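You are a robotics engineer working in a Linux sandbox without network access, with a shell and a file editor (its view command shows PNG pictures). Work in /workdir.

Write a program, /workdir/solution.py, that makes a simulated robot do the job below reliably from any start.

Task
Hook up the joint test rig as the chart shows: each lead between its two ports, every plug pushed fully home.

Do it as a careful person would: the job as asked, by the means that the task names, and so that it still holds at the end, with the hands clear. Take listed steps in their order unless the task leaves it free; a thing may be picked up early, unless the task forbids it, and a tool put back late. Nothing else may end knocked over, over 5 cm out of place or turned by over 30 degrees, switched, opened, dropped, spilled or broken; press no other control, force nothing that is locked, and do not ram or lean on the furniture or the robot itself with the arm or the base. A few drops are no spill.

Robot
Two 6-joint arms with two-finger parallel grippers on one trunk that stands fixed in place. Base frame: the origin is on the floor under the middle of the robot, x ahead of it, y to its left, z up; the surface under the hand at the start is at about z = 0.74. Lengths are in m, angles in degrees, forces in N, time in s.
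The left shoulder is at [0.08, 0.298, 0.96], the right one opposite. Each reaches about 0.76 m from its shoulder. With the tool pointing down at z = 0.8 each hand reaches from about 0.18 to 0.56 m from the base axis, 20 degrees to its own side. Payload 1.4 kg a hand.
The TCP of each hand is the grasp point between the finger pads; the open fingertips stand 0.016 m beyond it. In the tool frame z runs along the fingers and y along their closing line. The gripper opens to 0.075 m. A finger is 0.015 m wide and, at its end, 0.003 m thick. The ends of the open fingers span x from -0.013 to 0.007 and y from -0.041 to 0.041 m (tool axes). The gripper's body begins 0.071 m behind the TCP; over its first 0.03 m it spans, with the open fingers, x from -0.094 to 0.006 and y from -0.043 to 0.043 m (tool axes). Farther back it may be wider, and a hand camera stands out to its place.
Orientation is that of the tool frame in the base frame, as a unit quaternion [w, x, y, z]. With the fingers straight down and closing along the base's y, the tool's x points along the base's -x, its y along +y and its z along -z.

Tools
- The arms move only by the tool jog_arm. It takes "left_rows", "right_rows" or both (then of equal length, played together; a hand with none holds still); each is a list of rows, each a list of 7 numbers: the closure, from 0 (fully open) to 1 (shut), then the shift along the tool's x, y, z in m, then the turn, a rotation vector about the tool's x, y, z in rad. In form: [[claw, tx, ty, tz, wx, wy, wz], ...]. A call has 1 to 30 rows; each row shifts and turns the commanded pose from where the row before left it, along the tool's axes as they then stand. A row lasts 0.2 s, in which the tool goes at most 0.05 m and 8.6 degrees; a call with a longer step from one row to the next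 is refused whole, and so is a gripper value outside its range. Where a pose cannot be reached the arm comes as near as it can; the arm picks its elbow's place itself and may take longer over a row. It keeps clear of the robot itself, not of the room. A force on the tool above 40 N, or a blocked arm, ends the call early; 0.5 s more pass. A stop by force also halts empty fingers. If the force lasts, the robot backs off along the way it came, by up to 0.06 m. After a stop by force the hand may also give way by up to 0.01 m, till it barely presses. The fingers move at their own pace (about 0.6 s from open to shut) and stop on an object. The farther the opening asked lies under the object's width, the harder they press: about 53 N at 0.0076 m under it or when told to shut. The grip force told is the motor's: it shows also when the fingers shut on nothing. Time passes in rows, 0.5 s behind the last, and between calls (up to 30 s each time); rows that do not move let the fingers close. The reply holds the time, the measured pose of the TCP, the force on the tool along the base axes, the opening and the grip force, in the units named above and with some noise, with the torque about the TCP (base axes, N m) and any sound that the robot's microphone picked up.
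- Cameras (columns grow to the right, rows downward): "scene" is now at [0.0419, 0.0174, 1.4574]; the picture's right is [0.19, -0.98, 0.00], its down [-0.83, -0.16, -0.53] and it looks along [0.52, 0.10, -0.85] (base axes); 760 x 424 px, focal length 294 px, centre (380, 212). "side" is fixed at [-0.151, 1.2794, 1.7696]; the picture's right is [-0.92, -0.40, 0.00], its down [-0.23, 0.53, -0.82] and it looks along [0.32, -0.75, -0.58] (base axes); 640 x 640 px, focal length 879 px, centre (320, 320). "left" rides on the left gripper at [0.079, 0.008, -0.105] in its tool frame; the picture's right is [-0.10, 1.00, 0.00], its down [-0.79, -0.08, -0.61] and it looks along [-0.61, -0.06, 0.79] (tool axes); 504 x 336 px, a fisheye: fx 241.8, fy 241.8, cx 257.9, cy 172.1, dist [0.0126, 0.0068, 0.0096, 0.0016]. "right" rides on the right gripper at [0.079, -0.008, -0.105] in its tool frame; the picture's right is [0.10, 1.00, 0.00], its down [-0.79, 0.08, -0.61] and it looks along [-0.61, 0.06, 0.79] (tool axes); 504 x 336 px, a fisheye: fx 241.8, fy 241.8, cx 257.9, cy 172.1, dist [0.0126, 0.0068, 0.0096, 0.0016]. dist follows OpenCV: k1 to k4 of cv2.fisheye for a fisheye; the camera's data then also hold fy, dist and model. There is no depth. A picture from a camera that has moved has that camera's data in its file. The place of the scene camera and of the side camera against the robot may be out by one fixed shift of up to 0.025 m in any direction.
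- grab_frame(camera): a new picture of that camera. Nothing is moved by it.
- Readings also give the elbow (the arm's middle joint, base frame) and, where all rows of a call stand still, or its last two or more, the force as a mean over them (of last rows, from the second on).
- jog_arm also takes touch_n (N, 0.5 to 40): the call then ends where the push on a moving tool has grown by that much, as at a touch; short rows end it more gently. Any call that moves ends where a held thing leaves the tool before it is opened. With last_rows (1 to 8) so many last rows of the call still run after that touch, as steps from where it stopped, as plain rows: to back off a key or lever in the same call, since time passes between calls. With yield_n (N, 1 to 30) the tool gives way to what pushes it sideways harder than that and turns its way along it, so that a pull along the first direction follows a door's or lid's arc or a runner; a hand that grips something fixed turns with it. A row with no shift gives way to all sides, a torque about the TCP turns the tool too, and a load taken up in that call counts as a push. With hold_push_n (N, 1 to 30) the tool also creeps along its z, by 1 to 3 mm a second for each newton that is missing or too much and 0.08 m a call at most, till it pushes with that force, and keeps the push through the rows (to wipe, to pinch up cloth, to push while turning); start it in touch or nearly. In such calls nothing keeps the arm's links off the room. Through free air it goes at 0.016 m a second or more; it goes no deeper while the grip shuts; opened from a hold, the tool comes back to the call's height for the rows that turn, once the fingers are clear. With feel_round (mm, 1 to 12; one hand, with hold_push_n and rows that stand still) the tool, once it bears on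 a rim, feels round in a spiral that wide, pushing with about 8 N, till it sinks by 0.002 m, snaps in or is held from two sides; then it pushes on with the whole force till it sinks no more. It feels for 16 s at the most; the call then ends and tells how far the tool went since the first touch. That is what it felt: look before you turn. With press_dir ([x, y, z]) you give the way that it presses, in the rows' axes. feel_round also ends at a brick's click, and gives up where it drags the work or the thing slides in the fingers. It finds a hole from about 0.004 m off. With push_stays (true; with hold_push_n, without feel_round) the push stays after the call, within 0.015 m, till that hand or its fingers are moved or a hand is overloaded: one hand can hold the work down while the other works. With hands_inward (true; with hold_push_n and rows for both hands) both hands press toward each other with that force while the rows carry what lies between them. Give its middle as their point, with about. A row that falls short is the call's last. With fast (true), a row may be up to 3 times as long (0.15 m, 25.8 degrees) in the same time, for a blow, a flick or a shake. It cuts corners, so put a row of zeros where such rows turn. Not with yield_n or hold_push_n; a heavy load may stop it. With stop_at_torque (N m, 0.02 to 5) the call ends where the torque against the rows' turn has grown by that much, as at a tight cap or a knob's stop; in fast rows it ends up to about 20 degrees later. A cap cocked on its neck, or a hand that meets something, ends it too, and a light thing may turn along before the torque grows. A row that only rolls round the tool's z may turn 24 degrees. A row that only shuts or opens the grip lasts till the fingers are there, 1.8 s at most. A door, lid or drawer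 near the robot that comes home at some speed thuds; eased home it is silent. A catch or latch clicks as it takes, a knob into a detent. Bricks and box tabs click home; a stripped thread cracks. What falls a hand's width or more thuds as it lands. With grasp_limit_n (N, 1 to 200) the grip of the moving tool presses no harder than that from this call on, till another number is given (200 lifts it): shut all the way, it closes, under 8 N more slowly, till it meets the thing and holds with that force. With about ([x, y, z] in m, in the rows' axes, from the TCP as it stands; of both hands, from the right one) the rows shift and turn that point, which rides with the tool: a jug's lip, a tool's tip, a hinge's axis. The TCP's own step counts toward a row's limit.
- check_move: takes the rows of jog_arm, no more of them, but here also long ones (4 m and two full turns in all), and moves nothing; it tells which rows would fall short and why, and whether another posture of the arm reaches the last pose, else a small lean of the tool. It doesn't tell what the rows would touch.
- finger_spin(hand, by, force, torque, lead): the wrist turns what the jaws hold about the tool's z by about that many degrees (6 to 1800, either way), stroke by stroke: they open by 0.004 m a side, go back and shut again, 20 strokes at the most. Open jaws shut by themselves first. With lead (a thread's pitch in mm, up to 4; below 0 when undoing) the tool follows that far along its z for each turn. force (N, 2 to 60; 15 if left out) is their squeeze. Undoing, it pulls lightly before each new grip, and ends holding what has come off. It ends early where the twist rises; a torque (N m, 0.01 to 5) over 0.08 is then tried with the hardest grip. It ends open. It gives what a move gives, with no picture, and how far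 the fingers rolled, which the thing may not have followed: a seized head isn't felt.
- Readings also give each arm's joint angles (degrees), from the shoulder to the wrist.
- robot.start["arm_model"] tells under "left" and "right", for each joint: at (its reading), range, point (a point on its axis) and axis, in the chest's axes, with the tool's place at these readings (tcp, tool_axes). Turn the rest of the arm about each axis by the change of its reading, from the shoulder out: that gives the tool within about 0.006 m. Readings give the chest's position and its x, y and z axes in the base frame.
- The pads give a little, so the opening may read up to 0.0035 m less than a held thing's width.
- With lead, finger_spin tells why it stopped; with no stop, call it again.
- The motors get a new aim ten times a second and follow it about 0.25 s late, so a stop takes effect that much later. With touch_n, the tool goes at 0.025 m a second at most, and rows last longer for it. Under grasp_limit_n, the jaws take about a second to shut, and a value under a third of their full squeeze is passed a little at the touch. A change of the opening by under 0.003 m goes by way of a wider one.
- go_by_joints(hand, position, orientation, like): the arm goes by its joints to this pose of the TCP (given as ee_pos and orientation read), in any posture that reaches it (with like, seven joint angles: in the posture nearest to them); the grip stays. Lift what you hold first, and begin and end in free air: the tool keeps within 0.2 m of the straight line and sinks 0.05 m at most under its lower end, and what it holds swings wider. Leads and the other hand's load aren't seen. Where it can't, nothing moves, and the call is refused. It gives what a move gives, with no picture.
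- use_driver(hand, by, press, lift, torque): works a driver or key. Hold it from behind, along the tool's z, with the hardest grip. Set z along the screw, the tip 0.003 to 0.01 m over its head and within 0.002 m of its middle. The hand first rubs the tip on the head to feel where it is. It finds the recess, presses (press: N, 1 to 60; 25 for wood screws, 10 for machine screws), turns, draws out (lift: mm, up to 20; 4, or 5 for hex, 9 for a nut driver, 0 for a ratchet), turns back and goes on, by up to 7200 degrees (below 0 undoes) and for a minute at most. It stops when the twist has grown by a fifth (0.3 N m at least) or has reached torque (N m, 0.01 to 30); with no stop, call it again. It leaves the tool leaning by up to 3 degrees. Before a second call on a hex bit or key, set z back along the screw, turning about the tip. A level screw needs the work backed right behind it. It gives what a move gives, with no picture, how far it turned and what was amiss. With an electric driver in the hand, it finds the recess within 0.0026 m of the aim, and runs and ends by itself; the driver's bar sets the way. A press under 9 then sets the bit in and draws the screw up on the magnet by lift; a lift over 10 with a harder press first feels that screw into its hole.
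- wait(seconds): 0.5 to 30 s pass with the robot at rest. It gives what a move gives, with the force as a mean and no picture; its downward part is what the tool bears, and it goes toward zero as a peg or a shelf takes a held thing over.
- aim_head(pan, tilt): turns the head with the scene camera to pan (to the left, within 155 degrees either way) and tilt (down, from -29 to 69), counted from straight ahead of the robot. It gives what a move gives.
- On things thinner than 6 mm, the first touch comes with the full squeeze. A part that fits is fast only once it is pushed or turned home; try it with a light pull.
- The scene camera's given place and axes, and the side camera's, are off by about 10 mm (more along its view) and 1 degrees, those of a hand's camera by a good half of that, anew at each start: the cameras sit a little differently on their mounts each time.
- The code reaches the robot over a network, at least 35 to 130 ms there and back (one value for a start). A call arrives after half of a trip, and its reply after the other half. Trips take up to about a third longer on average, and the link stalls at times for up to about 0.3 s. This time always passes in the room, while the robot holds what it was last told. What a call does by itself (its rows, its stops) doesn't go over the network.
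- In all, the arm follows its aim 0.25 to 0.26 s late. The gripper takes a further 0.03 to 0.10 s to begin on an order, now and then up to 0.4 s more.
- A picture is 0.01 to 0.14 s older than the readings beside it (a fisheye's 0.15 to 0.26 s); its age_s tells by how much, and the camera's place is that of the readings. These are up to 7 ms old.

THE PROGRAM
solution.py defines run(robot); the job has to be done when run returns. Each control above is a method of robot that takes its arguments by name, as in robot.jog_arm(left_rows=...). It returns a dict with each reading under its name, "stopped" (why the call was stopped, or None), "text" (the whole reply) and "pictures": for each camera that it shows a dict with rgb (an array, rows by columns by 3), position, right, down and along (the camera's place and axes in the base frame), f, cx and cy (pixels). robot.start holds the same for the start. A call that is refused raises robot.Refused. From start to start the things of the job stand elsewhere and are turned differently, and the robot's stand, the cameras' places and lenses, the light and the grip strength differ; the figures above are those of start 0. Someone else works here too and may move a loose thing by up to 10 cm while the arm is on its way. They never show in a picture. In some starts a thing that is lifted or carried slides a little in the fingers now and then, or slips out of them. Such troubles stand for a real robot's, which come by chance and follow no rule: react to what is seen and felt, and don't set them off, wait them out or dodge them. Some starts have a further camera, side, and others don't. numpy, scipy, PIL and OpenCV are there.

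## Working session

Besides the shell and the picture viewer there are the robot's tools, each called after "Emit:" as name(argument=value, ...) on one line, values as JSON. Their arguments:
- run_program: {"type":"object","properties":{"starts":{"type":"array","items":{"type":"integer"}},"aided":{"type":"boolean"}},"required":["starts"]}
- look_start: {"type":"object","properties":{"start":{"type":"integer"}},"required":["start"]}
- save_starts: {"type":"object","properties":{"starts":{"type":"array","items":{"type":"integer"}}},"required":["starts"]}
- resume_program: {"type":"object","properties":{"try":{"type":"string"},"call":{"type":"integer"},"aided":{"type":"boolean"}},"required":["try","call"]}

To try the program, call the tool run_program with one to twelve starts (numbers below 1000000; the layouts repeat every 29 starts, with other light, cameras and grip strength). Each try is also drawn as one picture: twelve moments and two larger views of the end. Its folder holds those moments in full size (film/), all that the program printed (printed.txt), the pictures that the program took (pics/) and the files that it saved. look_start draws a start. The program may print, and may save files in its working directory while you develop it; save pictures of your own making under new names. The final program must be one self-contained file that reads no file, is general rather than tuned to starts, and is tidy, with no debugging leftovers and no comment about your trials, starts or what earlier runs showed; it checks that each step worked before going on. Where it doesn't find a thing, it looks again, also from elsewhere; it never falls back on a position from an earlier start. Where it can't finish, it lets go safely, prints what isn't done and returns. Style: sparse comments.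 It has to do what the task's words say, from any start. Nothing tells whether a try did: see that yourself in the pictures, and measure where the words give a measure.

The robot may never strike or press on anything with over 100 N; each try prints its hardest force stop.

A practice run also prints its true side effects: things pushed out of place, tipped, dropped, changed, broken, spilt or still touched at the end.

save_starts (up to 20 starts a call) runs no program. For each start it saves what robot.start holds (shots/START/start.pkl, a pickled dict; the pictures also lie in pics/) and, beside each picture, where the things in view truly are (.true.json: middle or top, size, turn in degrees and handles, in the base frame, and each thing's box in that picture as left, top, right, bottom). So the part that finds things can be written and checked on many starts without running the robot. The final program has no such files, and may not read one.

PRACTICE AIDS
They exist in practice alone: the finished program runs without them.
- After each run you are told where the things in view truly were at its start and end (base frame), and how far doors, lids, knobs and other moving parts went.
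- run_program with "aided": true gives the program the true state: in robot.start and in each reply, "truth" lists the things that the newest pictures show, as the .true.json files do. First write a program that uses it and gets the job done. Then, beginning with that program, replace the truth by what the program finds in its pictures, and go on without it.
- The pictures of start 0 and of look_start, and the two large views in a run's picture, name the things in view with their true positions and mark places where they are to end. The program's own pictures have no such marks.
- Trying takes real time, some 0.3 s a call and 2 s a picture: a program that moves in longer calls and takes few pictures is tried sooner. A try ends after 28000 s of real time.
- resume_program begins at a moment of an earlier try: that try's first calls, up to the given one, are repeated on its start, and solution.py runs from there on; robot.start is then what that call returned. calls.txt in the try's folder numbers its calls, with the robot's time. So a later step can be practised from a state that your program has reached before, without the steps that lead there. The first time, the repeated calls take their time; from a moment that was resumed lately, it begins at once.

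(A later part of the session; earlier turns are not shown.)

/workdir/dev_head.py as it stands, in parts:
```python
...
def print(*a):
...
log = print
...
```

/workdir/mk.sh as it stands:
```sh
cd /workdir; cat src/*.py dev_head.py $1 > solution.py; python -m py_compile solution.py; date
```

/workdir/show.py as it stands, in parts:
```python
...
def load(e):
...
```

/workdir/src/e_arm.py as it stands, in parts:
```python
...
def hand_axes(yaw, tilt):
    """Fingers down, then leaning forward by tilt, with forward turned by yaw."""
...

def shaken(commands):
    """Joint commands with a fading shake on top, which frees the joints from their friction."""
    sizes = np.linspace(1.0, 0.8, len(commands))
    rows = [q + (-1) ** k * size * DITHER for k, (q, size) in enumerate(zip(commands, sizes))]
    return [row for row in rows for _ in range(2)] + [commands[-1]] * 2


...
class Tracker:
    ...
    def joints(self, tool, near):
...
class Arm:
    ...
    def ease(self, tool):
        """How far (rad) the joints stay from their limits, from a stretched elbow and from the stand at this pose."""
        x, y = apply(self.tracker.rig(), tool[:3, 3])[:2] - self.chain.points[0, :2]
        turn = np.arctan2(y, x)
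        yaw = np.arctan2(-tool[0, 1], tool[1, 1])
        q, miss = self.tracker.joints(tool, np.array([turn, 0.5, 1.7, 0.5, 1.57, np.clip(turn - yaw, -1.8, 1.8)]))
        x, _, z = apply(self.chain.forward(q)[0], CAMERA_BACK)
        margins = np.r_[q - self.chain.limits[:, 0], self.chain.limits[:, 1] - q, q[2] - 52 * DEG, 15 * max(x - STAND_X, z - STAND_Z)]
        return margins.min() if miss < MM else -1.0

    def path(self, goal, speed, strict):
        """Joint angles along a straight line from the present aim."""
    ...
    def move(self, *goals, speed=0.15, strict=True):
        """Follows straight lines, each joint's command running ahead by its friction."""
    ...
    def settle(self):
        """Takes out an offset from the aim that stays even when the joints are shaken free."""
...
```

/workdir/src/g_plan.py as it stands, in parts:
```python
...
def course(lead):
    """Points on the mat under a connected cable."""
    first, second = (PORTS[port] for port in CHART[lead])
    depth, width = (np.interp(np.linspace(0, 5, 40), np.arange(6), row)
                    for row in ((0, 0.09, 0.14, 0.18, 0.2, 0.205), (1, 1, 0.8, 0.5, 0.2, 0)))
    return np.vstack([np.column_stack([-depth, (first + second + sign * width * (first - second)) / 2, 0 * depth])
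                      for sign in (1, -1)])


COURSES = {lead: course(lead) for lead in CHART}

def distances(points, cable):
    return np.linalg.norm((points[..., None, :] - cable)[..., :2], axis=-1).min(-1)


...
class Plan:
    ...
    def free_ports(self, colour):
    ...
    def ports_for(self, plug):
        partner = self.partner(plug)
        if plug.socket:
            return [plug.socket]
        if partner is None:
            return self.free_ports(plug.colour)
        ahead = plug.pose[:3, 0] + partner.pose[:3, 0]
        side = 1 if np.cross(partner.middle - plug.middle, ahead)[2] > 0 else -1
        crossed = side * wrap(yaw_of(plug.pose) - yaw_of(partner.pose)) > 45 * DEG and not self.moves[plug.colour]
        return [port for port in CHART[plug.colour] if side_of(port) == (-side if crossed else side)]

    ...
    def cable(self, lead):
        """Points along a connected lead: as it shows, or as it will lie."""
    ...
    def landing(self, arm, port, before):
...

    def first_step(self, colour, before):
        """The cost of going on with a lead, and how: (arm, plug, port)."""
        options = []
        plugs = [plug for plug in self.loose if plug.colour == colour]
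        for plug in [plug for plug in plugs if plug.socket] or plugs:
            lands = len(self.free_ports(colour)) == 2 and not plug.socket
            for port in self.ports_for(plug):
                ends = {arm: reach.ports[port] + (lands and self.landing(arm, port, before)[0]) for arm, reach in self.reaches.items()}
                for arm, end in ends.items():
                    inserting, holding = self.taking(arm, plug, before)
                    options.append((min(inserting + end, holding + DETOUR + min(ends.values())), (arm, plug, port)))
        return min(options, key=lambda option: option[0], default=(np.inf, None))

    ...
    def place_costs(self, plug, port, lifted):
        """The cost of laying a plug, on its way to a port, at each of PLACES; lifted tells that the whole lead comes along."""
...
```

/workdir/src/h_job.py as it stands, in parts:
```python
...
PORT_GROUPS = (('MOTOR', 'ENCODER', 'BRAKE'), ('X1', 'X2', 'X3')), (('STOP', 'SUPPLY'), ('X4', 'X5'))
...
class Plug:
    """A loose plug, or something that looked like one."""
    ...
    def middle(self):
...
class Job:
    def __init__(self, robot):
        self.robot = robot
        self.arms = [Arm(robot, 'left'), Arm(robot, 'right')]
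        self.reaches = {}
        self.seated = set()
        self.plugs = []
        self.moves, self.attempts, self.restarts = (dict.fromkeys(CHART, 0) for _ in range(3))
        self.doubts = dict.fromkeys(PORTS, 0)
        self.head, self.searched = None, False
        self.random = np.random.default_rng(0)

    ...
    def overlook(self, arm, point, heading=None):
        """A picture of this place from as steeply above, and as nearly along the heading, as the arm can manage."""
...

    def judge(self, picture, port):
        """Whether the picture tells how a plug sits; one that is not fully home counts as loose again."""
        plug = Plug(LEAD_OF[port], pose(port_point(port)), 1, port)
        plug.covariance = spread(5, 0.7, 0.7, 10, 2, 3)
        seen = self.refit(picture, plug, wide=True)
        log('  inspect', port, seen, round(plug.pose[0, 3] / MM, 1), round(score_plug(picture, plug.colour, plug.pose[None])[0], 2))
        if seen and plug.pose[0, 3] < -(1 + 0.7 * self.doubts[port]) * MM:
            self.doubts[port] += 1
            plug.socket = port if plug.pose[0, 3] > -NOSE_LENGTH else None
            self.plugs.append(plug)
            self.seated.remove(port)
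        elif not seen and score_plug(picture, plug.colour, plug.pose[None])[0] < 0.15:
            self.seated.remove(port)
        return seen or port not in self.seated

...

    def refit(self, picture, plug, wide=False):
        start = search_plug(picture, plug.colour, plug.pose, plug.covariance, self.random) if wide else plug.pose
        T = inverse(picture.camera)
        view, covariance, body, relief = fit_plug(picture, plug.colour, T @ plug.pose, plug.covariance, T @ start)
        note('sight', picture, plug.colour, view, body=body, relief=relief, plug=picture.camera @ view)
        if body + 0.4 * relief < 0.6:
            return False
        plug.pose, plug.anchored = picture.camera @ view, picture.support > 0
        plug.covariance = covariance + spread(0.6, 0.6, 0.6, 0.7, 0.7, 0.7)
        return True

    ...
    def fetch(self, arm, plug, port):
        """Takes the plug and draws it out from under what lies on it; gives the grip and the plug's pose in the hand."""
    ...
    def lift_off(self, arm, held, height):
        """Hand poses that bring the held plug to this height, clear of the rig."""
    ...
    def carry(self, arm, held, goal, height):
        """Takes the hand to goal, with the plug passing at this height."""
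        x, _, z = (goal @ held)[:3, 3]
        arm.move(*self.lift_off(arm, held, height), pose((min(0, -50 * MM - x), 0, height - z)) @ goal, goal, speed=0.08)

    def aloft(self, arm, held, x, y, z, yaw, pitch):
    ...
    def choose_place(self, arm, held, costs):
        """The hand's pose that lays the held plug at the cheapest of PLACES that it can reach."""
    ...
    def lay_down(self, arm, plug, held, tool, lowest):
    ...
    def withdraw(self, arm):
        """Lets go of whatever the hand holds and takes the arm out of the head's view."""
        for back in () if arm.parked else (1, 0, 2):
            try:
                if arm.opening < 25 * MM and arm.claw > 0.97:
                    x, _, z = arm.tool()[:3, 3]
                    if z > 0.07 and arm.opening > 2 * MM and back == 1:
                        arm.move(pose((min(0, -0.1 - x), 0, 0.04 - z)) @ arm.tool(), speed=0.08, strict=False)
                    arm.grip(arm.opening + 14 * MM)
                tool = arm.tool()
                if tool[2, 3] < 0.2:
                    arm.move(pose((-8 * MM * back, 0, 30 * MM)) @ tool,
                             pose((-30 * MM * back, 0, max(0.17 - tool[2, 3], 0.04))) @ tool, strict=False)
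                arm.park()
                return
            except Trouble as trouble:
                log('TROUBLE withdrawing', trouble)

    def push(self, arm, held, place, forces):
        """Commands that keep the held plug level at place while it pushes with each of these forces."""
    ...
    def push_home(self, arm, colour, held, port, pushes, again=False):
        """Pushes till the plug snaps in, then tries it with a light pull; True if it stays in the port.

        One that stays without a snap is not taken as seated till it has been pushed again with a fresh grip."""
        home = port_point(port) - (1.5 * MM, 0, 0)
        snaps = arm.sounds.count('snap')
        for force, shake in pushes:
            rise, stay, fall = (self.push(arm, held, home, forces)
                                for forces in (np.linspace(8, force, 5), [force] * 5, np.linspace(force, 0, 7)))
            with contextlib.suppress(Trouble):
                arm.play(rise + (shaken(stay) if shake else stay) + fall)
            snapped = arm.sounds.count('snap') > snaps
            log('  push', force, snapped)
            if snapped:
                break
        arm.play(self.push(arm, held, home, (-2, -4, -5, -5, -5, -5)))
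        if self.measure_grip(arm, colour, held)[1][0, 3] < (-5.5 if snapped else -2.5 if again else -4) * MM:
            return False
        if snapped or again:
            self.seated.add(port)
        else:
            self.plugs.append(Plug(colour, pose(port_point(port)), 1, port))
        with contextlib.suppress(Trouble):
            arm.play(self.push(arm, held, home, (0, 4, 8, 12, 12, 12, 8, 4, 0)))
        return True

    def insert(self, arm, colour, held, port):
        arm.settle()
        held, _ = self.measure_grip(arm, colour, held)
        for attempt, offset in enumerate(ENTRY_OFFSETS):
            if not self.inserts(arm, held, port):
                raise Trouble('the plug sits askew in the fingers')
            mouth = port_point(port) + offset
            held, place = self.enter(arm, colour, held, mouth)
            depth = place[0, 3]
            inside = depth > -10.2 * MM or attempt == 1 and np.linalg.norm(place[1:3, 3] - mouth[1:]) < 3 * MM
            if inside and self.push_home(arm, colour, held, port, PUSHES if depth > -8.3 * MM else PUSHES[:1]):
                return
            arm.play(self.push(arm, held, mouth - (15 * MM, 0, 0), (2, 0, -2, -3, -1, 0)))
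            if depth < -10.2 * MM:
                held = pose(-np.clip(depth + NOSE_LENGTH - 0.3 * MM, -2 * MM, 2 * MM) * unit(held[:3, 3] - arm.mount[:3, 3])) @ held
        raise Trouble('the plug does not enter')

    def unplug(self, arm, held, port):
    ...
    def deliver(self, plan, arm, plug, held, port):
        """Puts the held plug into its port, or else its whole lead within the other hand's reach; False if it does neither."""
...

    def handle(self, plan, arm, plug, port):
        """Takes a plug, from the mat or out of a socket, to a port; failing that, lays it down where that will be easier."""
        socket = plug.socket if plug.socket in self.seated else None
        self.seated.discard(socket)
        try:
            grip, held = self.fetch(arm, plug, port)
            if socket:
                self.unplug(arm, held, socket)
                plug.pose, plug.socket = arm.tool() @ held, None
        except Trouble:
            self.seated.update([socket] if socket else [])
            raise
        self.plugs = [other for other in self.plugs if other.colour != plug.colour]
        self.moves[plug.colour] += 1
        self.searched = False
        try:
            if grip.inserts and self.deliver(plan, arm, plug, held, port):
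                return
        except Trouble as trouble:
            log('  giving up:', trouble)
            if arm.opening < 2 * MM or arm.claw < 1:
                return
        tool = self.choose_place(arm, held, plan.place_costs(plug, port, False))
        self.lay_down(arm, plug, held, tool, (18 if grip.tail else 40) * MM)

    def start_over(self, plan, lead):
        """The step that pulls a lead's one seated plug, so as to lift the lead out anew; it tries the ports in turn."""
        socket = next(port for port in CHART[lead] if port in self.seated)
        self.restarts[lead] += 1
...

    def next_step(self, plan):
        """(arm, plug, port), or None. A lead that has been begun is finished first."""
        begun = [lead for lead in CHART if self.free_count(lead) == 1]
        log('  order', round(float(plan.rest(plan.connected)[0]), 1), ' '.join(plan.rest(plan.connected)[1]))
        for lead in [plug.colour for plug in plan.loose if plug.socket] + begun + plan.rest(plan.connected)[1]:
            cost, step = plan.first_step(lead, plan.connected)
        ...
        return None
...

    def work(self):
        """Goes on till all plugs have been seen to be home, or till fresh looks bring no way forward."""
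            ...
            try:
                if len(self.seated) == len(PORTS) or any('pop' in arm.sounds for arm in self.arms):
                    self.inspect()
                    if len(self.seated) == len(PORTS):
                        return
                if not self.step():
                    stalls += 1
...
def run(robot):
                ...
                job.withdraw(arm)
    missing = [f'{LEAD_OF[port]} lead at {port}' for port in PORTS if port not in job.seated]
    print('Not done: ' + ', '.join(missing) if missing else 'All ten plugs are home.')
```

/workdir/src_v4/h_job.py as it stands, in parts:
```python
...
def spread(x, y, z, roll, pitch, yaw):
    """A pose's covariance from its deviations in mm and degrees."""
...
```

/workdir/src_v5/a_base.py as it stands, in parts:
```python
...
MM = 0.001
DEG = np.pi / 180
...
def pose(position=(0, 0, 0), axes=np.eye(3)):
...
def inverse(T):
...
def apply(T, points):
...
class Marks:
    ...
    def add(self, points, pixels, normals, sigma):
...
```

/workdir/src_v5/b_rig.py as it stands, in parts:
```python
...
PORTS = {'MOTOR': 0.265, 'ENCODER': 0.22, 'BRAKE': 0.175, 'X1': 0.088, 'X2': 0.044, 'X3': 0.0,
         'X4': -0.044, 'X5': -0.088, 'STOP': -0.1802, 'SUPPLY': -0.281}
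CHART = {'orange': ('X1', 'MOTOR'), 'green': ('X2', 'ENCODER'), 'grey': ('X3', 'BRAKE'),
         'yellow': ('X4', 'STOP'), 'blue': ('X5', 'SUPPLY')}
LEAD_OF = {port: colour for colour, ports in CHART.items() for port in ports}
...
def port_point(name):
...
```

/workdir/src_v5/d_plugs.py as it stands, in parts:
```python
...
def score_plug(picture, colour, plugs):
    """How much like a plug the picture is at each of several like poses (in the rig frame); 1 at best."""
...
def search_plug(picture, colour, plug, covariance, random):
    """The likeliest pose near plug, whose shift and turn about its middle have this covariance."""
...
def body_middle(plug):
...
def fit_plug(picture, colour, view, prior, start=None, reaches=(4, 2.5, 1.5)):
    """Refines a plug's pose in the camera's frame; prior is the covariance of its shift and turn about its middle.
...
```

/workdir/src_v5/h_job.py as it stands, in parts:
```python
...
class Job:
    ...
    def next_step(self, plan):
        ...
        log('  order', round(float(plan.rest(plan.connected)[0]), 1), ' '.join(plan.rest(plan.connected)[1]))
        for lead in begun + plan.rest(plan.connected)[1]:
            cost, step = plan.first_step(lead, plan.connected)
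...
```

```bash
cd /workdir && grep -n -B32 -A22 'stopped in row 18' runs/026_start62/log.txt | cut -c1-190 | head -90; for s in 49 50 52 53 54 56 57 80 62 109; do echo -n "$s: "; awk '/seated all ten/{exit} /stopped in row|fell short|giving up/{printf "%s | ", substr($0,1,70)}' runs/026_start$s/log.txt; echo; done
```

```text
261-  134 c434 t856 sight s0.54 body 0.93 relief 1.00 plug [-131.6 238.7 7.8 -0.1 0.8 44.3]
262-  creep 3 [0.09 0.76 4.37]
263-  creep 0.7 [-0.67 -1.43  1.23]
264-  creep 0 [-0.53 -1.16 -0.83]
265-  width 15.9
266-  width 15.8
267-  135 c440 t865 refit s0.74 body 0.81 relief 1.00 change [0.6 -0.1 1.9 0.1 -0.1 -0.2]
268-  136 c440 t865 grasp s0.74 hidden [False False False] held [1.1 -0.1 2.5 0.1 -0.3 -0.2]
269-  137 c442 t869 held s0.83 held [1.1 -0.1 2.5 0.1 -0.3 -0.2] plug [-41.2 264.1 32.0 0.0 0.3 0.2]
270-  138 c447 t874 held s0.87 held [1.1 -0.1 2.5 0.1 -0.3 -0.2] plug [-20.7 261.4 35.3 -0.2 -0.1 -0.1]
271-  before [-13.66   1.18   1.07]
272-  land [-10.76   0.31  -0.43]
273-  139 c454 t884 held s0.92 held [1.1 -0.1 2.5 0.1 -0.3 -0.2] plug [-6.7 264.1 34.0 -0.2 0.1 0.1]
274-  push 21 True
275-  140 c457 t890 held s0.85 held [1.1 -0.1 2.5 0.1 -0.3 -0.2] plug [0.7 264.1 34.1 -0.4 -0.8 0.4]
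276-  141 c462 t898 survey s0.00 loose  scores 
277-  order 1.0 yellow
278-right yellow STOP [-139.7 -230.9 8.3 0.0 0.0 -11.0]
279-  142 c464 t904 sight s0.80 body 1.00 relief 0.00 plug [-136.5 -229.0 10.5 -0.8 -9.3 -7.1]
280-  grip 0 1.23 [0.01 0.09 0.13 0.13]
281-  143 c466 t908 sight s0.78 body 0.96 relief 1.00 plug [-134.3 -228.4 8.4 -0.6 -0.5 -7.7]
282-  144 c468 t910 sight s0.77 body 0.95 relief 1.00 plug [-133.8 -228.6 7.7 -1.2 -0.0 -7.6]
283-  145 c472 t914 sight s0.89 body 0.97 relief 1.00 plug [-133.2 -228.4 7.7 -1.4 0.1 -7.3]
284-  creep 3 [0.92 0.06 2.47]
285-  creep 0.7 [-1.31 -0.75  0.49]
286-  width 16.4
287-  width 15.6
288-  146 c477 t920 refit s0.89 body 0.74 relief 1.00 change [0.1 0.1 -0.2 -0.0 -0.0 0.0]
289-  147 c477 t920 grasp s0.89 hidden [False False False] held [1.4 0.1 -1.4 -0.0 0.0 0.0]
290-  landing 0.0 0.11
291-    heard: pop
292-    stops so far: 2, the hardest at 42 N
293:    stopped in row 18 (right hand): the force on the tool passed its limit at 42 N (the readings are from after the stop); the commanded pose is now the measured one
294:  giving up: stopped in row 18 (right hand): the force on the tool passed its limit at 42 N (the readings are from after the stop); the commanded pose is now the measured one
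295-  lay down at [-84.5 -180.0 8.4 0.0 0.0 0.0]
296-  148 c486 t942 sight s0.72 body 0.44 relief 1.00 plug [-0.1 175.1 35.9 -6.3 -1.6 1.9]
297-  inspect BRAKE True -0.1 0.45
298-  149 c486 t942 sight s0.72 body 0.90 relief 1.00 plug [-0.3 219.3 35.3 -5.9 -0.2 2.1]
299-  inspect ENCODER True -0.3 0.91
300-  150 c486 t942 sight s0.72 body 0.94 relief 1.00 plug [-0.2 264.7 35.4 2.5 -1.1 0.8]
301-  inspect MOTOR True -0.2 0.89
302-  151 c488 t946 sight s0.66 body 0.93 relief 1.00 plug [0.3 88.0 35.1 2.5 -0.2 0.4]
303-  inspect X1 True 0.3 0.7
304-  152 c488 t946 sight s0.66 body 0.90 relief 1.00 plug [-1.3 44.0 34.8 -0.7 0.6 0.8]
305-  inspect X2 True -1.3 0.76
306-  153 c488 t946 sight s0.66 body 0.53 relief 1.00 plug [0.2 -0.5 34.7 3.0 0.9 -1.4]
307-  inspect X3 True 0.2 0.61
308-  154 c492 t954 sight s0.75 body 0.00 relief 0.00 plug [0.0 -281.0 35.0 0.0 0.0 0.0]
309-  inspect SUPPLY False 0.0 0.0
310-  155 c494 t957 sight s0.69 body 0.92 relief 1.00 plug [-1.0 -88.3 34.9 -0.7 0.1 -0.7]
311-  inspect X5 True -1.0 0.74
312-  156 c497 t961 survey s0.00 loose  scores 
313-  order 1.2 blue yellow green
314-left green X2 [-1.3 44.0 34.8 -0.7 0.6 0.8]
315-  157 c499 t972 sight s0.73 body 0.93 relief 1.00 plug [-2.2 43.8 35.6 -0.5 1.2 0.1]
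316-  grip 0 0.82 [0. 0. 0. 0.]
49: 
50: 
52: 
53:   giving up: the plug sits askew in the fingers | 
54: 
56:   giving up: the plug does not enter | 
57: 
80: 
62:     stopped in row 9 (left hand): the arm was blocked; the commanded p |     stopped in row 10 (left hand): the held thing left the tool; the c |   giving up: stopped in row 10 (left hand): the held thing left the to |   giving up: the plug sits askew in the fingers |     stopped in row 18 (right hand): the force on the tool passed its l |   giving up: stopped in row 18 (right hand): the force on the tool pas | 
109:     stopped in row 9 (left hand): the arm was blocked; the commanded p | 
```

```bash
cd /workdir && RAW=1 python show.py 026_62 "[141,156]" 2.0 && python -c "
from PIL import Image; print(Image.open('v/a.png').size)"; cat show.py | head -50
```

```text
(1320, 336)
import os
from lib import *
def logof(run): return pickle.load(open(glob.glob(f'/workdir/runs/{run.split("_")[0]}_start{run.split("_")[1]}/log.pkl')[0],'rb'))
def load(e):
    d=dict(e['data']); d['rgb']=cv2.imdecode(d['rgb'],1); pic=Picture(d); pic.camera=e['camera']; pic.support=e['support']
    if 'mount' in e: 
        whole=pic.free; pic.free=whole&1-cv2.dilate(gripper_mask(pic,e['mount'],e['opening']),np.ones((5,5),np.uint8)); sort_colours(pic); pic.rigfree=pic.free; pic.free=whole&1-gripper_mask(pic,e['mount'],e['opening']+2*MM)
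    else: sort_colours(pic)
    return pic
def tile(e,k,s,marks=not os.environ.get("RAW")):
    pic=load(e)
    if e['side']=='scene':
        s=s or 1.75; im=canvas(pic,s)
        if marks:
          for c,p in e.get('loose',[]): dots(im,pic.project(apply(inverse(pic.camera),apply(p,[[.008,0,0],[.016,0,0]]))),(255,0,255),s,2)
        u=(pic.project(apply(inverse(pic.camera),[-.13,.02,0]))*s).astype(int); im=im[max(0,u[1]-int(80*s)):u[1]+int(88*s),max(0,u[0]-int(165*s)):u[0]+int(165*s)].copy()
    else:
        s=s or 3; im=canvas(pic,s)
        if e['view'] is not None and marks:
            draw_plug(im,pic,pic.camera@e['view'],s); m=Marks(); eye=inverse(e['view'])[:3,3]; add_border(m,pic,e['colour'],OWN,e['view'],plug_outline(eye,1.5*MM),1.5); add_border(m,pic,e['colour'],BLACK,e['view'],relief_outline(eye),1.5); dots(im,m.pixels,(0,255,0),s)
        dots(im,pic.project(apply(inverse(pic.camera),np.array([port_point(n) for n in PORTS]))),(255,255,0),s,2)
        if s>1.6:
            u=(pic.project(apply(inverse(e['mount']),[0,0,.012]))*s).astype(int); im=im[max(0,u[1]-180):u[1]+140,u[0]-160:u[0]+160].copy()
        im=im[::-1,::-1].copy()
    cv2.putText(im,f"{k} {e['tag']}",(2,15),0,.55,(255,255,0)); return im
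if __name__=='__main__':
    ims=[]; s=float(sys.argv[-1]) if sys.argv[-1][0].isdigit() and '_' not in sys.argv[-1] else None; args=sys.argv[1:-1] if s else sys.argv[1:]
    for run,sel in zip(args[::2],args[1::2]):
        L=logof(run); idx=[k for k,e in enumerate(L) if e['tag']==sel] if sel.isalpha() else eval(sel)
        ims+=[tile(L[k],k,s) for k in idx]
    mont(ims,max(1,1750//ims[0].shape[1]),'v/a.png')
```

View /workdir/v/a.png

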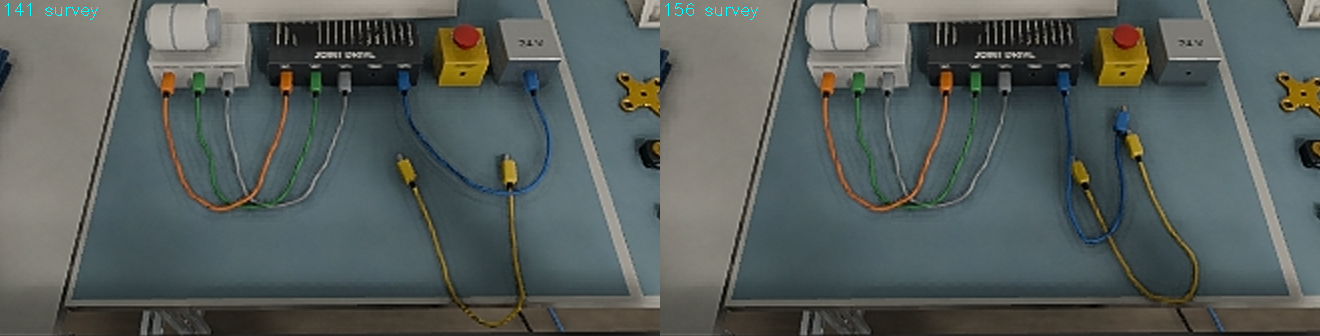

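```bash
cd /workdir && cat lib.py | head -20; cat > t70.py <<'EOF'
from show import *
import re
rows=[]
for d in sorted(glob.glob('runs/02[0-6]_start*')):
    if not os.path.exists(d+'/log.pkl'): continue
    try: L=pickle.load(open(d+'/log.pkl','rb'))
    except Exception as e: print(d,e); continue
    lines=open(d+'/log.txt').read().split('seated all ten')[0].split('\n')
    last=None
    for i,l in enumerate(lines):
        m=re.match(r'  (\d+) c\d+ t\d+ grasp',l)
        if m: last=int(m.group(1))
        if l.startswith('  landing') and last is not None:
            e=L[last]; P=e['camera']@e['view']; mid=body_middle(P)
            conn=[c for c in CHART if set(CHART[c])<=e['seated']]
            sv=next(x for x in L[last::-1] if x['tag']=='survey')
            others=[body_middle(p) for c,p in sv['loose'] if c==e['colour']]
            other=max(others,key=lambda p:np.linalg.norm(p-mid)) if len(others)>1 else None
            def inside(p,c):
                if p is None: return False
                poly=np.vstack([COURSES[c][:40],COURSES[c][:39:-1]])[:,:2].astype(np.float32)
                return cv2.pointPolygonTest(poly,(float(p[0]),float(p[1])),False)>0
            after=[]
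            for k in lines[i+1:]:
                if ' survey ' in k: break
                after.append(k)
            bad=[k.strip()[:40] for k in after if 'pop' in k or 'force on the tool' in k or 'fell short' in k]
            rows.append((d[5:],e['colour'],[c for c in conn if inside(mid,c)],[c for c in conn if inside(other,c)],bad,len(conn)))
print(len(rows))
for a in (0,1):
    for b in (0,1):
        r=[x for x in rows if bool(x[2])==a and bool(x[3])==b and x[5]]
        print('held inside',a,'other inside',b,len(r),'bad',[(x[0],x[1],x[2],x[3],x[4][:1]) for x in r if x[4]])
for x in rows:
    if x[2]: print(x[:4],len(x[4]))
EOF
python t70.py
```

```text
import glob, pickle, json, sys, time
exec(''.join(open(f).read() for f in sorted(glob.glob('/workdir/src/*.py'))))
from mont import mont
np.set_printoptions(suppress=True, linewidth=200, precision=2)
def start(i): return pickle.load(open(f'/workdir/shots/{i}/start.pkl','rb'))
def truth(i):
    th={}
    for f in glob.glob(f'/workdir/shots/{i}/pics/*.true.json'):
        for t in json.load(open(f))['things']: th[(t['name'],tuple(t['centre']))]=t
    return list(th.values())
def canvas(pic,s=2): return cv2.resize(pic.raw[...,::-1],None,fx=s,fy=s,interpolation=cv2.INTER_CUBIC)
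def dots(im,px,c,s=2,r=1):
    for p in np.atleast_2d(px):
        if np.all(np.abs(p)<3000): cv2.circle(im,tuple(np.round(((p+.5)*s-.5)*16).astype(int).tolist()),r*16,c,-1,cv2.LINE_AA,4)
def draw_rig(im,pic,cam,s=2,taken=()):
    m=rig_marks(pic,cam,taken,2); T=inverse(cam)
    dots(im,pic.project(apply(T,rig_outline(pic,cam)[0])),(255,0,255),s)
    e=np.abs(m.errors(pic,T)); dots(im,m.pixels[e<1.2],(0,255,0),s); dots(im,m.pixels[e>=1.2],(0,0,255),s)
    dots(im,pic.project(apply(T,np.array([port_point(n) for n in PORTS]))),(255,255,0),s)
def load_pic(path):
172
held inside 0 other inside 0 55 bad []
held inside 0 other inside 1 33 bad []
held inside 1 other inside 0 20 bad [('023_start33', 'yellow', ['blue'], [], ['heard: pop']), ('026_start62', 'yellow', ['blue'], [], ['heard: pop'])]
held inside 1 other inside 1 30 bad []
('022_start29', 'grey', ['orange'], ['orange']) 0
('022_start29', 'grey', ['orange'], ['orange']) 0
('022_start29', 'green', ['blue'], []) 0
('022_start32', 'orange', ['green', 'grey'], ['green', 'grey']) 0
('022_start32', 'yellow', ['blue'], ['blue']) 0
('022_start36', 'yellow', ['blue'], []) 0
('022_start37', 'grey', ['orange'], []) 0
('022_start37', 'yellow', ['blue'], []) 0
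('022_start39', 'yellow', ['blue'], []) 0
('022_start40', 'orange', ['grey'], []) 0
('022_start40', 'yellow', ['blue'], []) 0
('022_start41', 'orange', ['green', 'grey'], ['green', 'grey']) 0
('022_start43', 'grey', ['orange'], ['orange']) 0
('022_start43', 'green', ['grey'], ['grey']) 0
('022_start47', 'grey', ['orange'], ['orange']) 0
('022_start47', 'green', ['blue'], []) 0
('022_start47', 'yellow', ['blue'], []) 0
('023_start33', 'orange', ['green', 'grey'], ['green', 'grey']) 0
('023_start33', 'yellow', ['blue'], []) 3
('023_start34', 'grey', ['orange'], ['orange']) 0
('023_start34', 'blue', ['grey'], []) 0
('023_start38', 'orange', ['grey'], ['grey']) 0
('023_start38', 'green', ['blue'], ['blue']) 0
('023_start38', 'yellow', ['blue'], ['blue']) 0
('023_start44', 'orange', ['green', 'grey'], ['green', 'grey']) 0
('023_start44', 'orange', ['green', 'grey'], ['green', 'grey']) 0
('023_start45', 'orange', ['grey'], ['grey']) 0
('023_start46', 'grey', ['green'], []) 0
('023_start46', 'orange', ['green', 'grey'], ['green', 'grey']) 0
('023_start51', 'grey', ['orange'], ['orange']) 0
('023_start51', 'grey', ['orange'], []) 0
('023_start51', 'green', ['grey'], []) 0
('023_start51', 'green', ['grey'], []) 0
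('023_start55', 'orange', ['green'], ['green']) 0
('023_start60', 'orange', ['grey'], []) 0
('026_start109', 'grey', ['orange'], ['orange']) 0
('026_start109', 'blue', ['grey'], ['yellow']) 0
('026_start49', 'grey', ['orange'], ['orange']) 0
('026_start49', 'blue', ['orange', 'green', 'grey'], []) 0
('026_start49', 'yellow', ['blue'], ['blue']) 0
('026_start50', 'orange', ['green', 'grey'], ['green', 'grey']) 0
('026_start54', 'orange', ['green', 'grey'], ['green', 'grey']) 0
('026_start54', 'yellow', ['blue'], []) 0
('026_start56', 'orange', ['grey'], ['grey']) 0
('026_start56', 'yellow', ['blue'], ['blue']) 0
('026_start56', 'yellow', ['blue'], ['blue']) 0
('026_start62', 'orange', ['green', 'grey'], ['green', 'grey']) 0
('026_start62', 'yellow', ['blue'], []) 3
('026_start62', 'yellow', ['blue'], []) 0
('026_start80', 'grey', ['orange'], ['orange']) 0
```

```bash
cd /workdir && cp -r src src_v6 && python - <<'EOF'
def sub(path, pairs):
    s=open(path).read()
    for a,b in pairs:
        assert s.count(a)==1,(s.count(a),a)
        s=s.replace(a,b)
    open(path,'w').write(s)

sub('src/g_plan.py',[
("""(first - second)) / 2, 0 * depth])
                      for sign in (1, -1)])""","""(first - second)) / 2, 0 * depth])[::sign]
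                      for sign in (1, -1)])"""),
("""def distances(points, cable):""","""def within(plug, lead):
    \"\"\"Whether a plug lies inside the loop of a connected lead.\"\"\"
    return cv2.pointPolygonTest(np.float32(COURSES[lead][:, :2]), plug.middle[:2].tolist(), False) > 0


def distances(points, cable):"""),
("""        if plug.socket:
            return [plug.socket]
        if partner is None:""","""        if partner is None:"""),
("""        options = []
        plugs = [plug for plug in self.loose if plug.colour == colour]
        for plug in [plug for plug in plugs if plug.socket] or plugs:
            lands = len(self.free_ports(colour)) == 2 and not plug.socket
            for port in self.ports_for(plug):
                ends = {arm: reach.ports[port] + (lands and self.landing(arm, port, before)[0]) for arm, reach in self.reaches.items()}
""","""        options = []
        lifts = len(self.free_ports(colour)) == 2
        for plug in [plug for plug in self.loose if plug.colour == colour]:
            for port in self.ports_for(plug):
                ends = {arm: reach.ports[port] + (lifts and self.landing(arm, port, before)[0] + self.threading(plug, before))
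                        for arm, reach in self.reaches.items()}
"""),
("""    def first_step(self, colour, before):""","""    def threading(self, plug, before):
        \"\"\"The cost of drawing a whole lead through under a connected one, where its far plug may hook that cable.\"\"\"
        partner = self.partner(plug) or plug
        return 1.5 * any(within(plug, lead) and not within(partner, lead) for lead in before)

    def first_step(self, colour, before):"""),
])

s=open('src/h_job.py').read()
a=s.index('    def judge(self'); b=s.index('    def refit(self')
s=s[:a]+'''    def doubt(self, port):
        """Notes that a port holds its plug, but maybe not fully home."""
        self.seated.add(port)
        self.unsure[port] = Plug(LEAD_OF[port], pose(port_point(port)), socket=port)
        self.doubts[port] += 1

    def judge(self, picture, port):
        """True if the picture shows the plug in its port, False if it shows the port empty, else None."""
        plug = Plug(LEAD_OF[port], pose(port_point(port)))
        plug.covariance = spread(5, 0.7, 0.7, 10, 2, 3)
        seen = self.refit(picture, plug, wide=True)
        score = score_plug(picture, plug.colour, plug.pose[None])[0]
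        log('  inspect', port, seen, round(plug.pose[0, 3] / MM, 1), round(score, 2))
        if not seen or port not in self.seated and score < 0.4:
            return False if score < 0.15 else None
        if port not in self.seated or plug.pose[0, 3] < -(1 + 0.6 * self.doubts[port]) * MM:
            self.doubt(port)
        return True

    def inspect(self, wanted):
        """Looks from close by whether these ports hold their plugs, and how deep those sit."""
        for arm, groups in zip(self.arms, PORT_GROUPS):
            for group in groups:
                verdicts = {port: [] for port in group if port in wanted and port not in self.unsure}
                for back, heading in ((0.05, None), (0.035, 0), (0.07, 0.3 * arm.sign)):
                    ports = [port for port, told in verdicts.items() if not any(told) and told.count(False) <= (port in self.seated)]
                    if ports:
                        picture = self.overlook(arm, np.mean([port_point(port) for port in ports], axis=0) - (back, 0, 0), heading)
                        for port in ports if picture.support else ():
                            verdicts[port].append(self.judge(picture, port))
                self.seated -= {port for port, told in verdicts.items() if False in told and not any(told)}
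            self.withdraw(arm)
        self.suspects.clear()
        for arm in self.arms:
            arm.sounds = ''

'''+s[b:]
a=s.index('    def handle(self'); b=s.index('    def start_over(self')
s=s[:a]+'''    def take(self, arm, plug, port):
        """Fetches a plug. One in a socket is pulled, unless it is only due for a second push."""
        socket = plug.socket
        self.seated.discard(socket)
        try:
            grip, held = self.fetch(arm, plug, port)
            if plug.socket and not (socket in self.unsure and self.doubts[socket] % 2):
                self.unplug(arm, held, socket)
                plug.pose, plug.socket = arm.tool() @ held, None
        except Trouble:
            if plug.socket:
                self.seated.add(socket)
            if not plug.socket or len(plug.failures) > 3:
                self.unsure.pop(socket, None)
            raise
        self.unsure.pop(socket, None)
        return grip, held

    def handle(self, plan, arm, plug, port):
        """Takes a plug to a port; failing that, lays it down where that will be easier."""
        grip, held = self.take(arm, plug, port)
        self.plugs = [other for other in self.plugs if other.colour != plug.colour]
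        self.moves[plug.colour] += 1
        self.searched = False
        try:
            if grip.inserts and self.deliver(plan, arm, plug, held, port):
                return
        except Trouble as trouble:
            log('  giving up:', trouble)
            if arm.opening < 2 * MM or arm.claw < 1:
                return
        tool = self.choose_place(arm, held, plan.place_costs(plug, port, False))
        self.lay_down(arm, plug, held, tool, (18 if grip.tail else 40) * MM)

'''+s[b:]
open('src/h_job.py','w').write(s)

sub('src/h_job.py',[
("""        self.seated = set()
        self.plugs = []
""","""        self.seated, self.suspects = set(), set()
        self.plugs, self.unsure = [], {}
"""),
("""        x, _, z = (goal @ held)[:3, 3]
        arm.move(*self.lift_off(arm, held, height), pose(""","""        x, _, z = (goal @ held)[:3, 3]
        first = self.lift_off(arm, held, height) if (arm.tool() @ held)[2, 3] < height + 0.05 else ()
        arm.move(*first, pose("""),
("""                    x, _, z = arm.tool()[:3, 3]
                    if z > 0.07 and arm.opening > 2 * MM and back == 1:
                        arm.move(pose((min(0, -0.1 - x), 0, 0.04 - z)) @ arm.tool(), speed=0.08, strict=False)
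""","""                    x, y, z = arm.tool()[:3, 3]
                    if z > 0.07 and arm.opening > 2 * MM and back == 1:
                        arm.move(pose((min(x, -0.1), y, 0.04), hand_axes(heading_of(arm.tool()), 20 * DEG)), speed=0.08, strict=False)
"""),
("""        \"\"\"Pushes till the plug snaps in, then tries it with a light pull; True if it stays in the port.

        One that stays without a snap is not taken as seated till it has been pushed again with a fresh grip.\"\"\"
""","""        \"\"\"Pushes till the plug snaps in, then tries it with a light pull; True if it stays in the port.

        One that stays without a snap will be pushed again with a fresh grip.\"\"\"
        self.suspects.add(port)
"""),
("(-5.5 if snapped else -2.5 if again else -4) * MM","(-5.5 if snapped or again else -4) * MM"),
("""            self.plugs.append(Plug(colour, pose(port_point(port)), 1, port))
""","""            self.doubt(port)
"""),
("""    def insert(self, arm, colour, held, port):
        arm.settle()
""","""    def insert(self, arm, colour, held, port):
        self.suspects.add(port)
        arm.settle()
"""),
("""        \"\"\"(arm, plug, port), or None. A lead that has been begun is finished first.\"\"\"
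""","""        \"\"\"(arm, plug, port), or None. Doubtful plugs come first, then a lead that has been begun.\"\"\"
        for port, plug in self.unsure.items():
            return min(self.arms, key=lambda arm: self.reaches[arm].ports[port] + sum(arm is other for other, _ in plug.failures)), plug, port
"""),
("for lead in [plug.colour for plug in plan.loose if plug.socket] + begun + plan.rest","for lead in begun + plan.rest"),
("""                if len(self.seated) == len(PORTS) or any('pop' in arm.sounds for arm in self.arms):
                    self.inspect()
                    if len(self.seated) == len(PORTS):
                        return
""","""                everything = not self.missing() or any('pop' in arm.sounds for arm in self.arms)
                self.inspect(self.suspects | self.seated if everything else self.suspects - self.seated)
                if everything and not self.missing():
                    return
"""),
("""                    self.inspect()
                    self.plugs = [plug for plug in self.plugs if plug.socket]
                    self.searched, self.attempts = False, dict.fromkeys(CHART, 0)
""","""                    self.inspect(PORTS)
                    self.plugs, self.searched, self.attempts = [], False, dict.fromkeys(CHART, 0)
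"""),
("""    def work(self):""","""    def missing(self):
        return [port for port in PORTS if port not in self.seated or port in self.unsure]

    def work(self):"""),
("for port in PORTS if port not in job.seated]","for port in job.missing()]"),
])
sub('src/e_arm.py',[
("""        yaw = np.arctan2(-tool[0, 1], tool[1, 1])
        q, miss = self.tracker.joints(tool, np.array([turn, 0.5, 1.7, 0.5, 1.57, np.clip(turn - yaw, -1.8, 1.8)]))
""","""        q, miss = self.tracker.joints(tool, np.array([turn, 0.5, 1.7, 0.5, 1.57, np.clip(turn - heading_of(tool), -1.8, 1.8)]))
"""),
("""def shaken(commands):""","""def heading_of(tool):
    return np.arctan2(-tool[0, 1], tool[1, 1])


def shaken(commands):"""),
])
EOF
cat > t71.py <<'EOF'
from show import *
from multiprocessing import Pool
def one(d):
    L=pickle.load(open(d+'/log.pkl','rb')); out=[]; seen=set(); rng=np.random.default_rng(0)
    for k,e in enumerate(L):
        if e['tag'] not in('sight','search') or not e['support'] or e['call'] in seen or e['opening']<0.045: continue
        seen.add(e['call'])
        if len(e['seated'])>=9 and k>100: continue
        pic=None
        for port in PORTS:
            if port in e['seated']: continue
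            pt=port_point(port); cam=e['camera']; v=apply(inverse(cam),pt)
            if np.linalg.norm(v)>0.3 or v[2]/np.linalg.norm(v)<0.75: continue
            pic=pic or load(e)
            P=pose(pt); cov=spread(5,.7,.7,10,2,3); c=LEAD_OF[port]
            st=search_plug(pic,c,P,cov,rng); T=inverse(cam)
            view,_,body,relief=fit_plug(pic,c,T@P,cov,T@st)
            ok=body+.4*relief>=.6
            sc=score_plug(pic,c,(cam@view if ok else P)[None])[0]
            out.append((d[5:],k,port,ok,round(float(sc),2),round(float(body),2),round(float(relief),2)))
    return out
if __name__=='__main__':
    with Pool(4) as p: R=sum(p.map(one,sorted(glob.glob('runs/02[23]_start*'))),[])
    print(len(R),'seen',sum(r[3] for r in R),'seen&score',[r for r in R if r[3] and r[4]>=.4])
    print('undecided',sum(r[4]>=.15 for r in R),[r for r in R if r[3]][:20])
    from collections import Counter; print(Counter(r[2] for r in R if r[4]>=.15),Counter(r[2] for r in R))
EOF
nproc; time python t71.py
```

```text
2multiprocessing.pool.RemoteTraceback: 
"""
Traceback (most recent call last):
  File "/workdir/t71.py", line 4, in one
    L=pickle.load(open(d+'/log.pkl','rb')); out=[]; seen=set(); rng=np.random.default_rng(0)
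                  ~~~~^^^^^^^^^^^^^^^^^^^
FileNotFoundError: [Errno 2] No such file or directory: 'runs/022_start31/log.pkl'
"""

The above exception was the direct cause of the following exception:

Traceback (most recent call last):
  File "/workdir/t71.py", line 23, in <module>
    with Pool(4) as p: R=sum(p.map(one,sorted(glob.glob('runs/02[23]_start*'))),[])
                             ~~~~~^^^^^^^^^^^^^^^^^^^^^^^^^^^^^^^^^^^^^^^^^^^^^
FileNotFoundError: [Errno 2] No such file or directory: 'runs/022_start31/log.pkl'

real	1m47.329s
user	3m22.167s
sys	0m5.663s
```

```bash
cd /workdir && sed -i "s#sorted(glob.glob('runs/02\[23\]_start\*'))#[os.path.dirname(f) for f in sorted(glob.glob('runs/02[23]_start*/log.pkl'))]#; s/Pool(4)/Pool(2)/" t71.py && time python t71.py
```

```text
521 seen 2 seen&score [('023_start51', 120, 'X2', np.True_, 0.87, 0.92, 1.0), ('023_start51', 151, 'X2', np.True_, 0.88, 0.92, 1.0)]
undecided 9 [('023_start51', 120, 'X2', np.True_, 0.87, 0.92, 1.0), ('023_start51', 151, 'X2', np.True_, 0.88, 0.92, 1.0)]
Counter({'STOP': 6, 'X2': 2, 'BRAKE': 1}) Counter({'X2': 74, 'BRAKE': 67, 'X4': 65, 'X1': 61, 'STOP': 61, 'ENCODER': 52, 'X3': 51, 'X5': 48, 'MOTOR': 29, 'SUPPLY': 13})
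real	1m56.080s
user	3m26.229s
sys	0m5.487s
```

```bash
cd /workdir && cat > dev_repush3.py <<'EOF'

_inspect = Job.inspect
def inspect(self, wanted):
    if not self.missing() and not CUR.get('done'):
        CUR['done'] = True
        rng = np.random.default_rng(CUR['rec'].calls)
        lead = str(rng.choice(list(CHART)))
        other = [str(p) for p in rng.choice([p for p in PORTS if p not in CHART[lead]], 2, replace=False)]
        print('seated all ten; forced', lead, other)
        for p in CHART[lead]: self.doubts[p] = 0; self.doubt(p)
        self.doubts[other[0]] = 1; self.doubt(other[0])
        self.seated.remove(other[1])
    _inspect(self, wanted)
Job.inspect = inspect
EOF
sh mk.sh dev_repush3.py; grep -n "socket" src/*.py | cut -c1-170
```

```text
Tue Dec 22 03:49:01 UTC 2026
src/g_plan.py:70:    if plug.socket and not grip.inserts:
src/h_job.py:31:    def __init__(self, colour, place, belief=0, socket=None):
src/h_job.py:32:        self.colour, self.pose, self.belief, self.socket = colour, place, belief, socket
src/h_job.py:164:        self.unsure[port] = Plug(LEAD_OF[port], pose(port_point(port)), socket=port)
src/h_job.py:320:        if plug.socket and np.linalg.norm(plug.pose[:3, 3] - port_point(plug.socket)) > NOSE_LENGTH:
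src/h_job.py:321:            plug.socket = None
src/h_job.py:324:        if under and plug.socket is None:
src/h_job.py:510:        if plug.socket and self.push_home(arm, plug.colour, held, port, PUSHES[:3], again=True):
src/h_job.py:532:        """Fetches a plug. One in a socket is pulled, unless it is only due for a second push."""
src/h_job.py:533:        socket = plug.socket
src/h_job.py:534:        self.seated.discard(socket)
src/h_job.py:537:            if plug.socket and not (socket in self.unsure and self.doubts[socket] % 2):
src/h_job.py:538:                self.unplug(arm, held, socket)
src/h_job.py:539:                plug.pose, plug.socket = arm.tool() @ held, None
src/h_job.py:541:            if plug.socket:
src/h_job.py:542:                self.seated.add(socket)
src/h_job.py:543:            if not plug.socket or len(plug.failures) > 3:
src/h_job.py:544:                self.unsure.pop(socket, None)
src/h_job.py:546:        self.unsure.pop(socket, None)
src/h_job.py:567:        socket = next(port for port in CHART[lead] if port in self.seated)
src/h_job.py:570:        port = socket if self.restarts[lead] % 2 else plan.free_ports(lead)[0]
src/h_job.py:571:        arm = min(self.arms, key=lambda arm: self.reaches[arm].ports[socket] + min(plan.landing(arm, port, plan.connected)[0], 5))
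src/h_job.py:572:        return arm, Plug(lead, pose(port_point(socket)), socket=socket), port
```

Emit:
run_program(starts=[91,138,83,85,65,66,68,69,76,78,88,89])

```text
start 91: the simulator could not run this start; take another

start 138: the simulator could not run this start; take another

start 83: the simulator could not run this start; take another

start 85: the program ran to its end; ended at 1151 s after 575 calls; force stops 0; side effects: none; picture: runs/027_start85/film.png
truly, at the start (base frame, m): orange lead middle [0.316, 0.187, 0.744]; orange plug middle [0.447, 0.162, 0.748], turned -118.0 degrees; orange plug middle [0.409, 0.091, 0.748], turned -118.0 degrees; green lead middle [0.322, -0.073, 0.745]; green plug middle [0.444, -0.102, 0.749], turned -123.0 degrees; green plug middle [0.423, -0.163, 0.748], turned -115.0 degrees; grey lead middle [0.351, 0.322, 0.744]; grey plug middle [0.482, 0.303, 0.748], turned -116.0 degrees; grey plug middle [0.447, 0.231, 0.748], turned -116.0 degrees; yellow lead middle [0.357, -0.227, 0.744]; yellow plug middle [0.487, -0.18, 0.748], turned -96.0 degrees; yellow plug middle [0.475, -0.258, 0.748], turned -98.0 degrees; blue lead middle [0.344, 0.001, 0.745]; blue plug middle [0.468, 0.034, 0.748], turned -91.0 degrees; blue plug middle [0.472, -0.031, 0.748], turned -89.0 degrees; manifold middle [0.308, -0.448, 0.746], turned -80.0 degrees
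truly, at the end (base frame, m): orange lead middle [0.413, 0.186, 0.756]; orange plug middle [0.534, 0.274, 0.775], turned -90.0 degrees; orange plug middle [0.534, 0.097, 0.775], turned -90.0 degrees; green lead middle [0.412, 0.141, 0.758]; green plug middle [0.533, 0.228, 0.774], turned -89.0 degrees; green plug middle [0.533, 0.053, 0.775], turned -90.0 degrees; grey lead middle [0.413, 0.096, 0.756]; grey plug middle [0.533, 0.184, 0.775], turned -89.0 degrees; grey plug middle [0.533, 0.009, 0.774], turned -90.0 degrees; yellow lead middle [0.413, -0.119, 0.758]; yellow plug middle [0.533, -0.035, 0.775], turned -90.0 degrees; yellow plug middle [0.533, -0.171, 0.775], turned -90.0 degrees; blue lead middle [0.415, -0.176, 0.757]; blue plug middle [0.533, -0.079, 0.774], turned -90.0 degrees; blue plug middle [0.533, -0.271, 0.775], turned -91.0 degrees; manifold middle [0.308, -0.448, 0.746], turned -80.0 degrees
seated all ten; forced yellow ['X5', 'X3']
All ten plugs are home.

start 65: the simulator could not run this start; take another

start 66: the program ran to its end; ended at 1197 s after 602 calls; force stops 0; side effects: none; picture: runs/027_start66/film.png
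truly, at the start (base frame, m): orange lead middle [0.307, 0.196, 0.746]; orange plug middle [0.433, 0.23, 0.748], turned -93.0 degrees; orange plug middle [0.434, 0.153, 0.748], turned -92.0 degrees; green lead middle [0.243, -0.015, 0.744]; green plug middle [0.367, 0.033, 0.748], turned -86.0 degrees; green plug middle [0.372, -0.047, 0.748], turned -86.0 degrees; grey lead middle [0.265, 0.285, 0.745]; grey plug middle [0.368, 0.376, 0.748], turned -68.0 degrees; grey plug middle [0.388, 0.303, 0.749], turned -59.0 degrees; yellow lead middle [0.32, -0.168, 0.744]; yellow plug middle [0.453, -0.173, 0.748], turned -110.0 degrees; yellow plug middle [0.426, -0.248, 0.748], turned -110.0 degrees; blue lead middle [0.315, -0.024, 0.752]; blue plug middle [0.438, 0.027, 0.748], turned -88.0 degrees; blue plug middle [0.439, -0.052, 0.748], turned -89.0 degrees; manifold middle [0.258, -0.398, 0.746], turned -80.0 degrees
truly, at the end (base frame, m): orange lead middle [0.363, 0.239, 0.76]; orange plug middle [0.484, 0.324, 0.775], turned -90.0 degrees; orange plug middle [0.484, 0.147, 0.775], turned -83.0 degrees; green lead middle [0.362, 0.19, 0.758]; green plug middle [0.483, 0.278, 0.775], turned -89.0 degrees; green plug middle [0.483, 0.103, 0.774], turned -89.0 degrees; grey lead middle [0.363, 0.145, 0.76]; grey plug middle [0.483, 0.059, 0.774], turned 90.0 degrees; grey plug middle [0.483, 0.234, 0.774], turned 91.0 degrees; yellow lead middle [0.36, -0.054, 0.758]; yellow plug middle [0.483, 0.015, 0.775], turned -90.0 degrees; yellow plug middle [0.483, -0.121, 0.775], turned -90.0 degrees; blue lead middle [0.366, -0.13, 0.761]; blue plug middle [0.483, -0.029, 0.775], turned -90.0 degrees; blue plug middle [0.483, -0.221, 0.775], turned -90.0 degrees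; manifold middle [0.258, -0.398, 0.746], turned -80.0 degrees
seated all ten; forced orange ['X2', 'X3']
All ten plugs are home.

start 68: the simulator could not run this start; take another

start 69: the simulator could not run this start; take another

start 76: the simulator could not run this start; take another

start 78: the simulator could not run this start; take another

start 88: the simulator could not run this start; take another

start 89: the simulator could not run this start; take another
```

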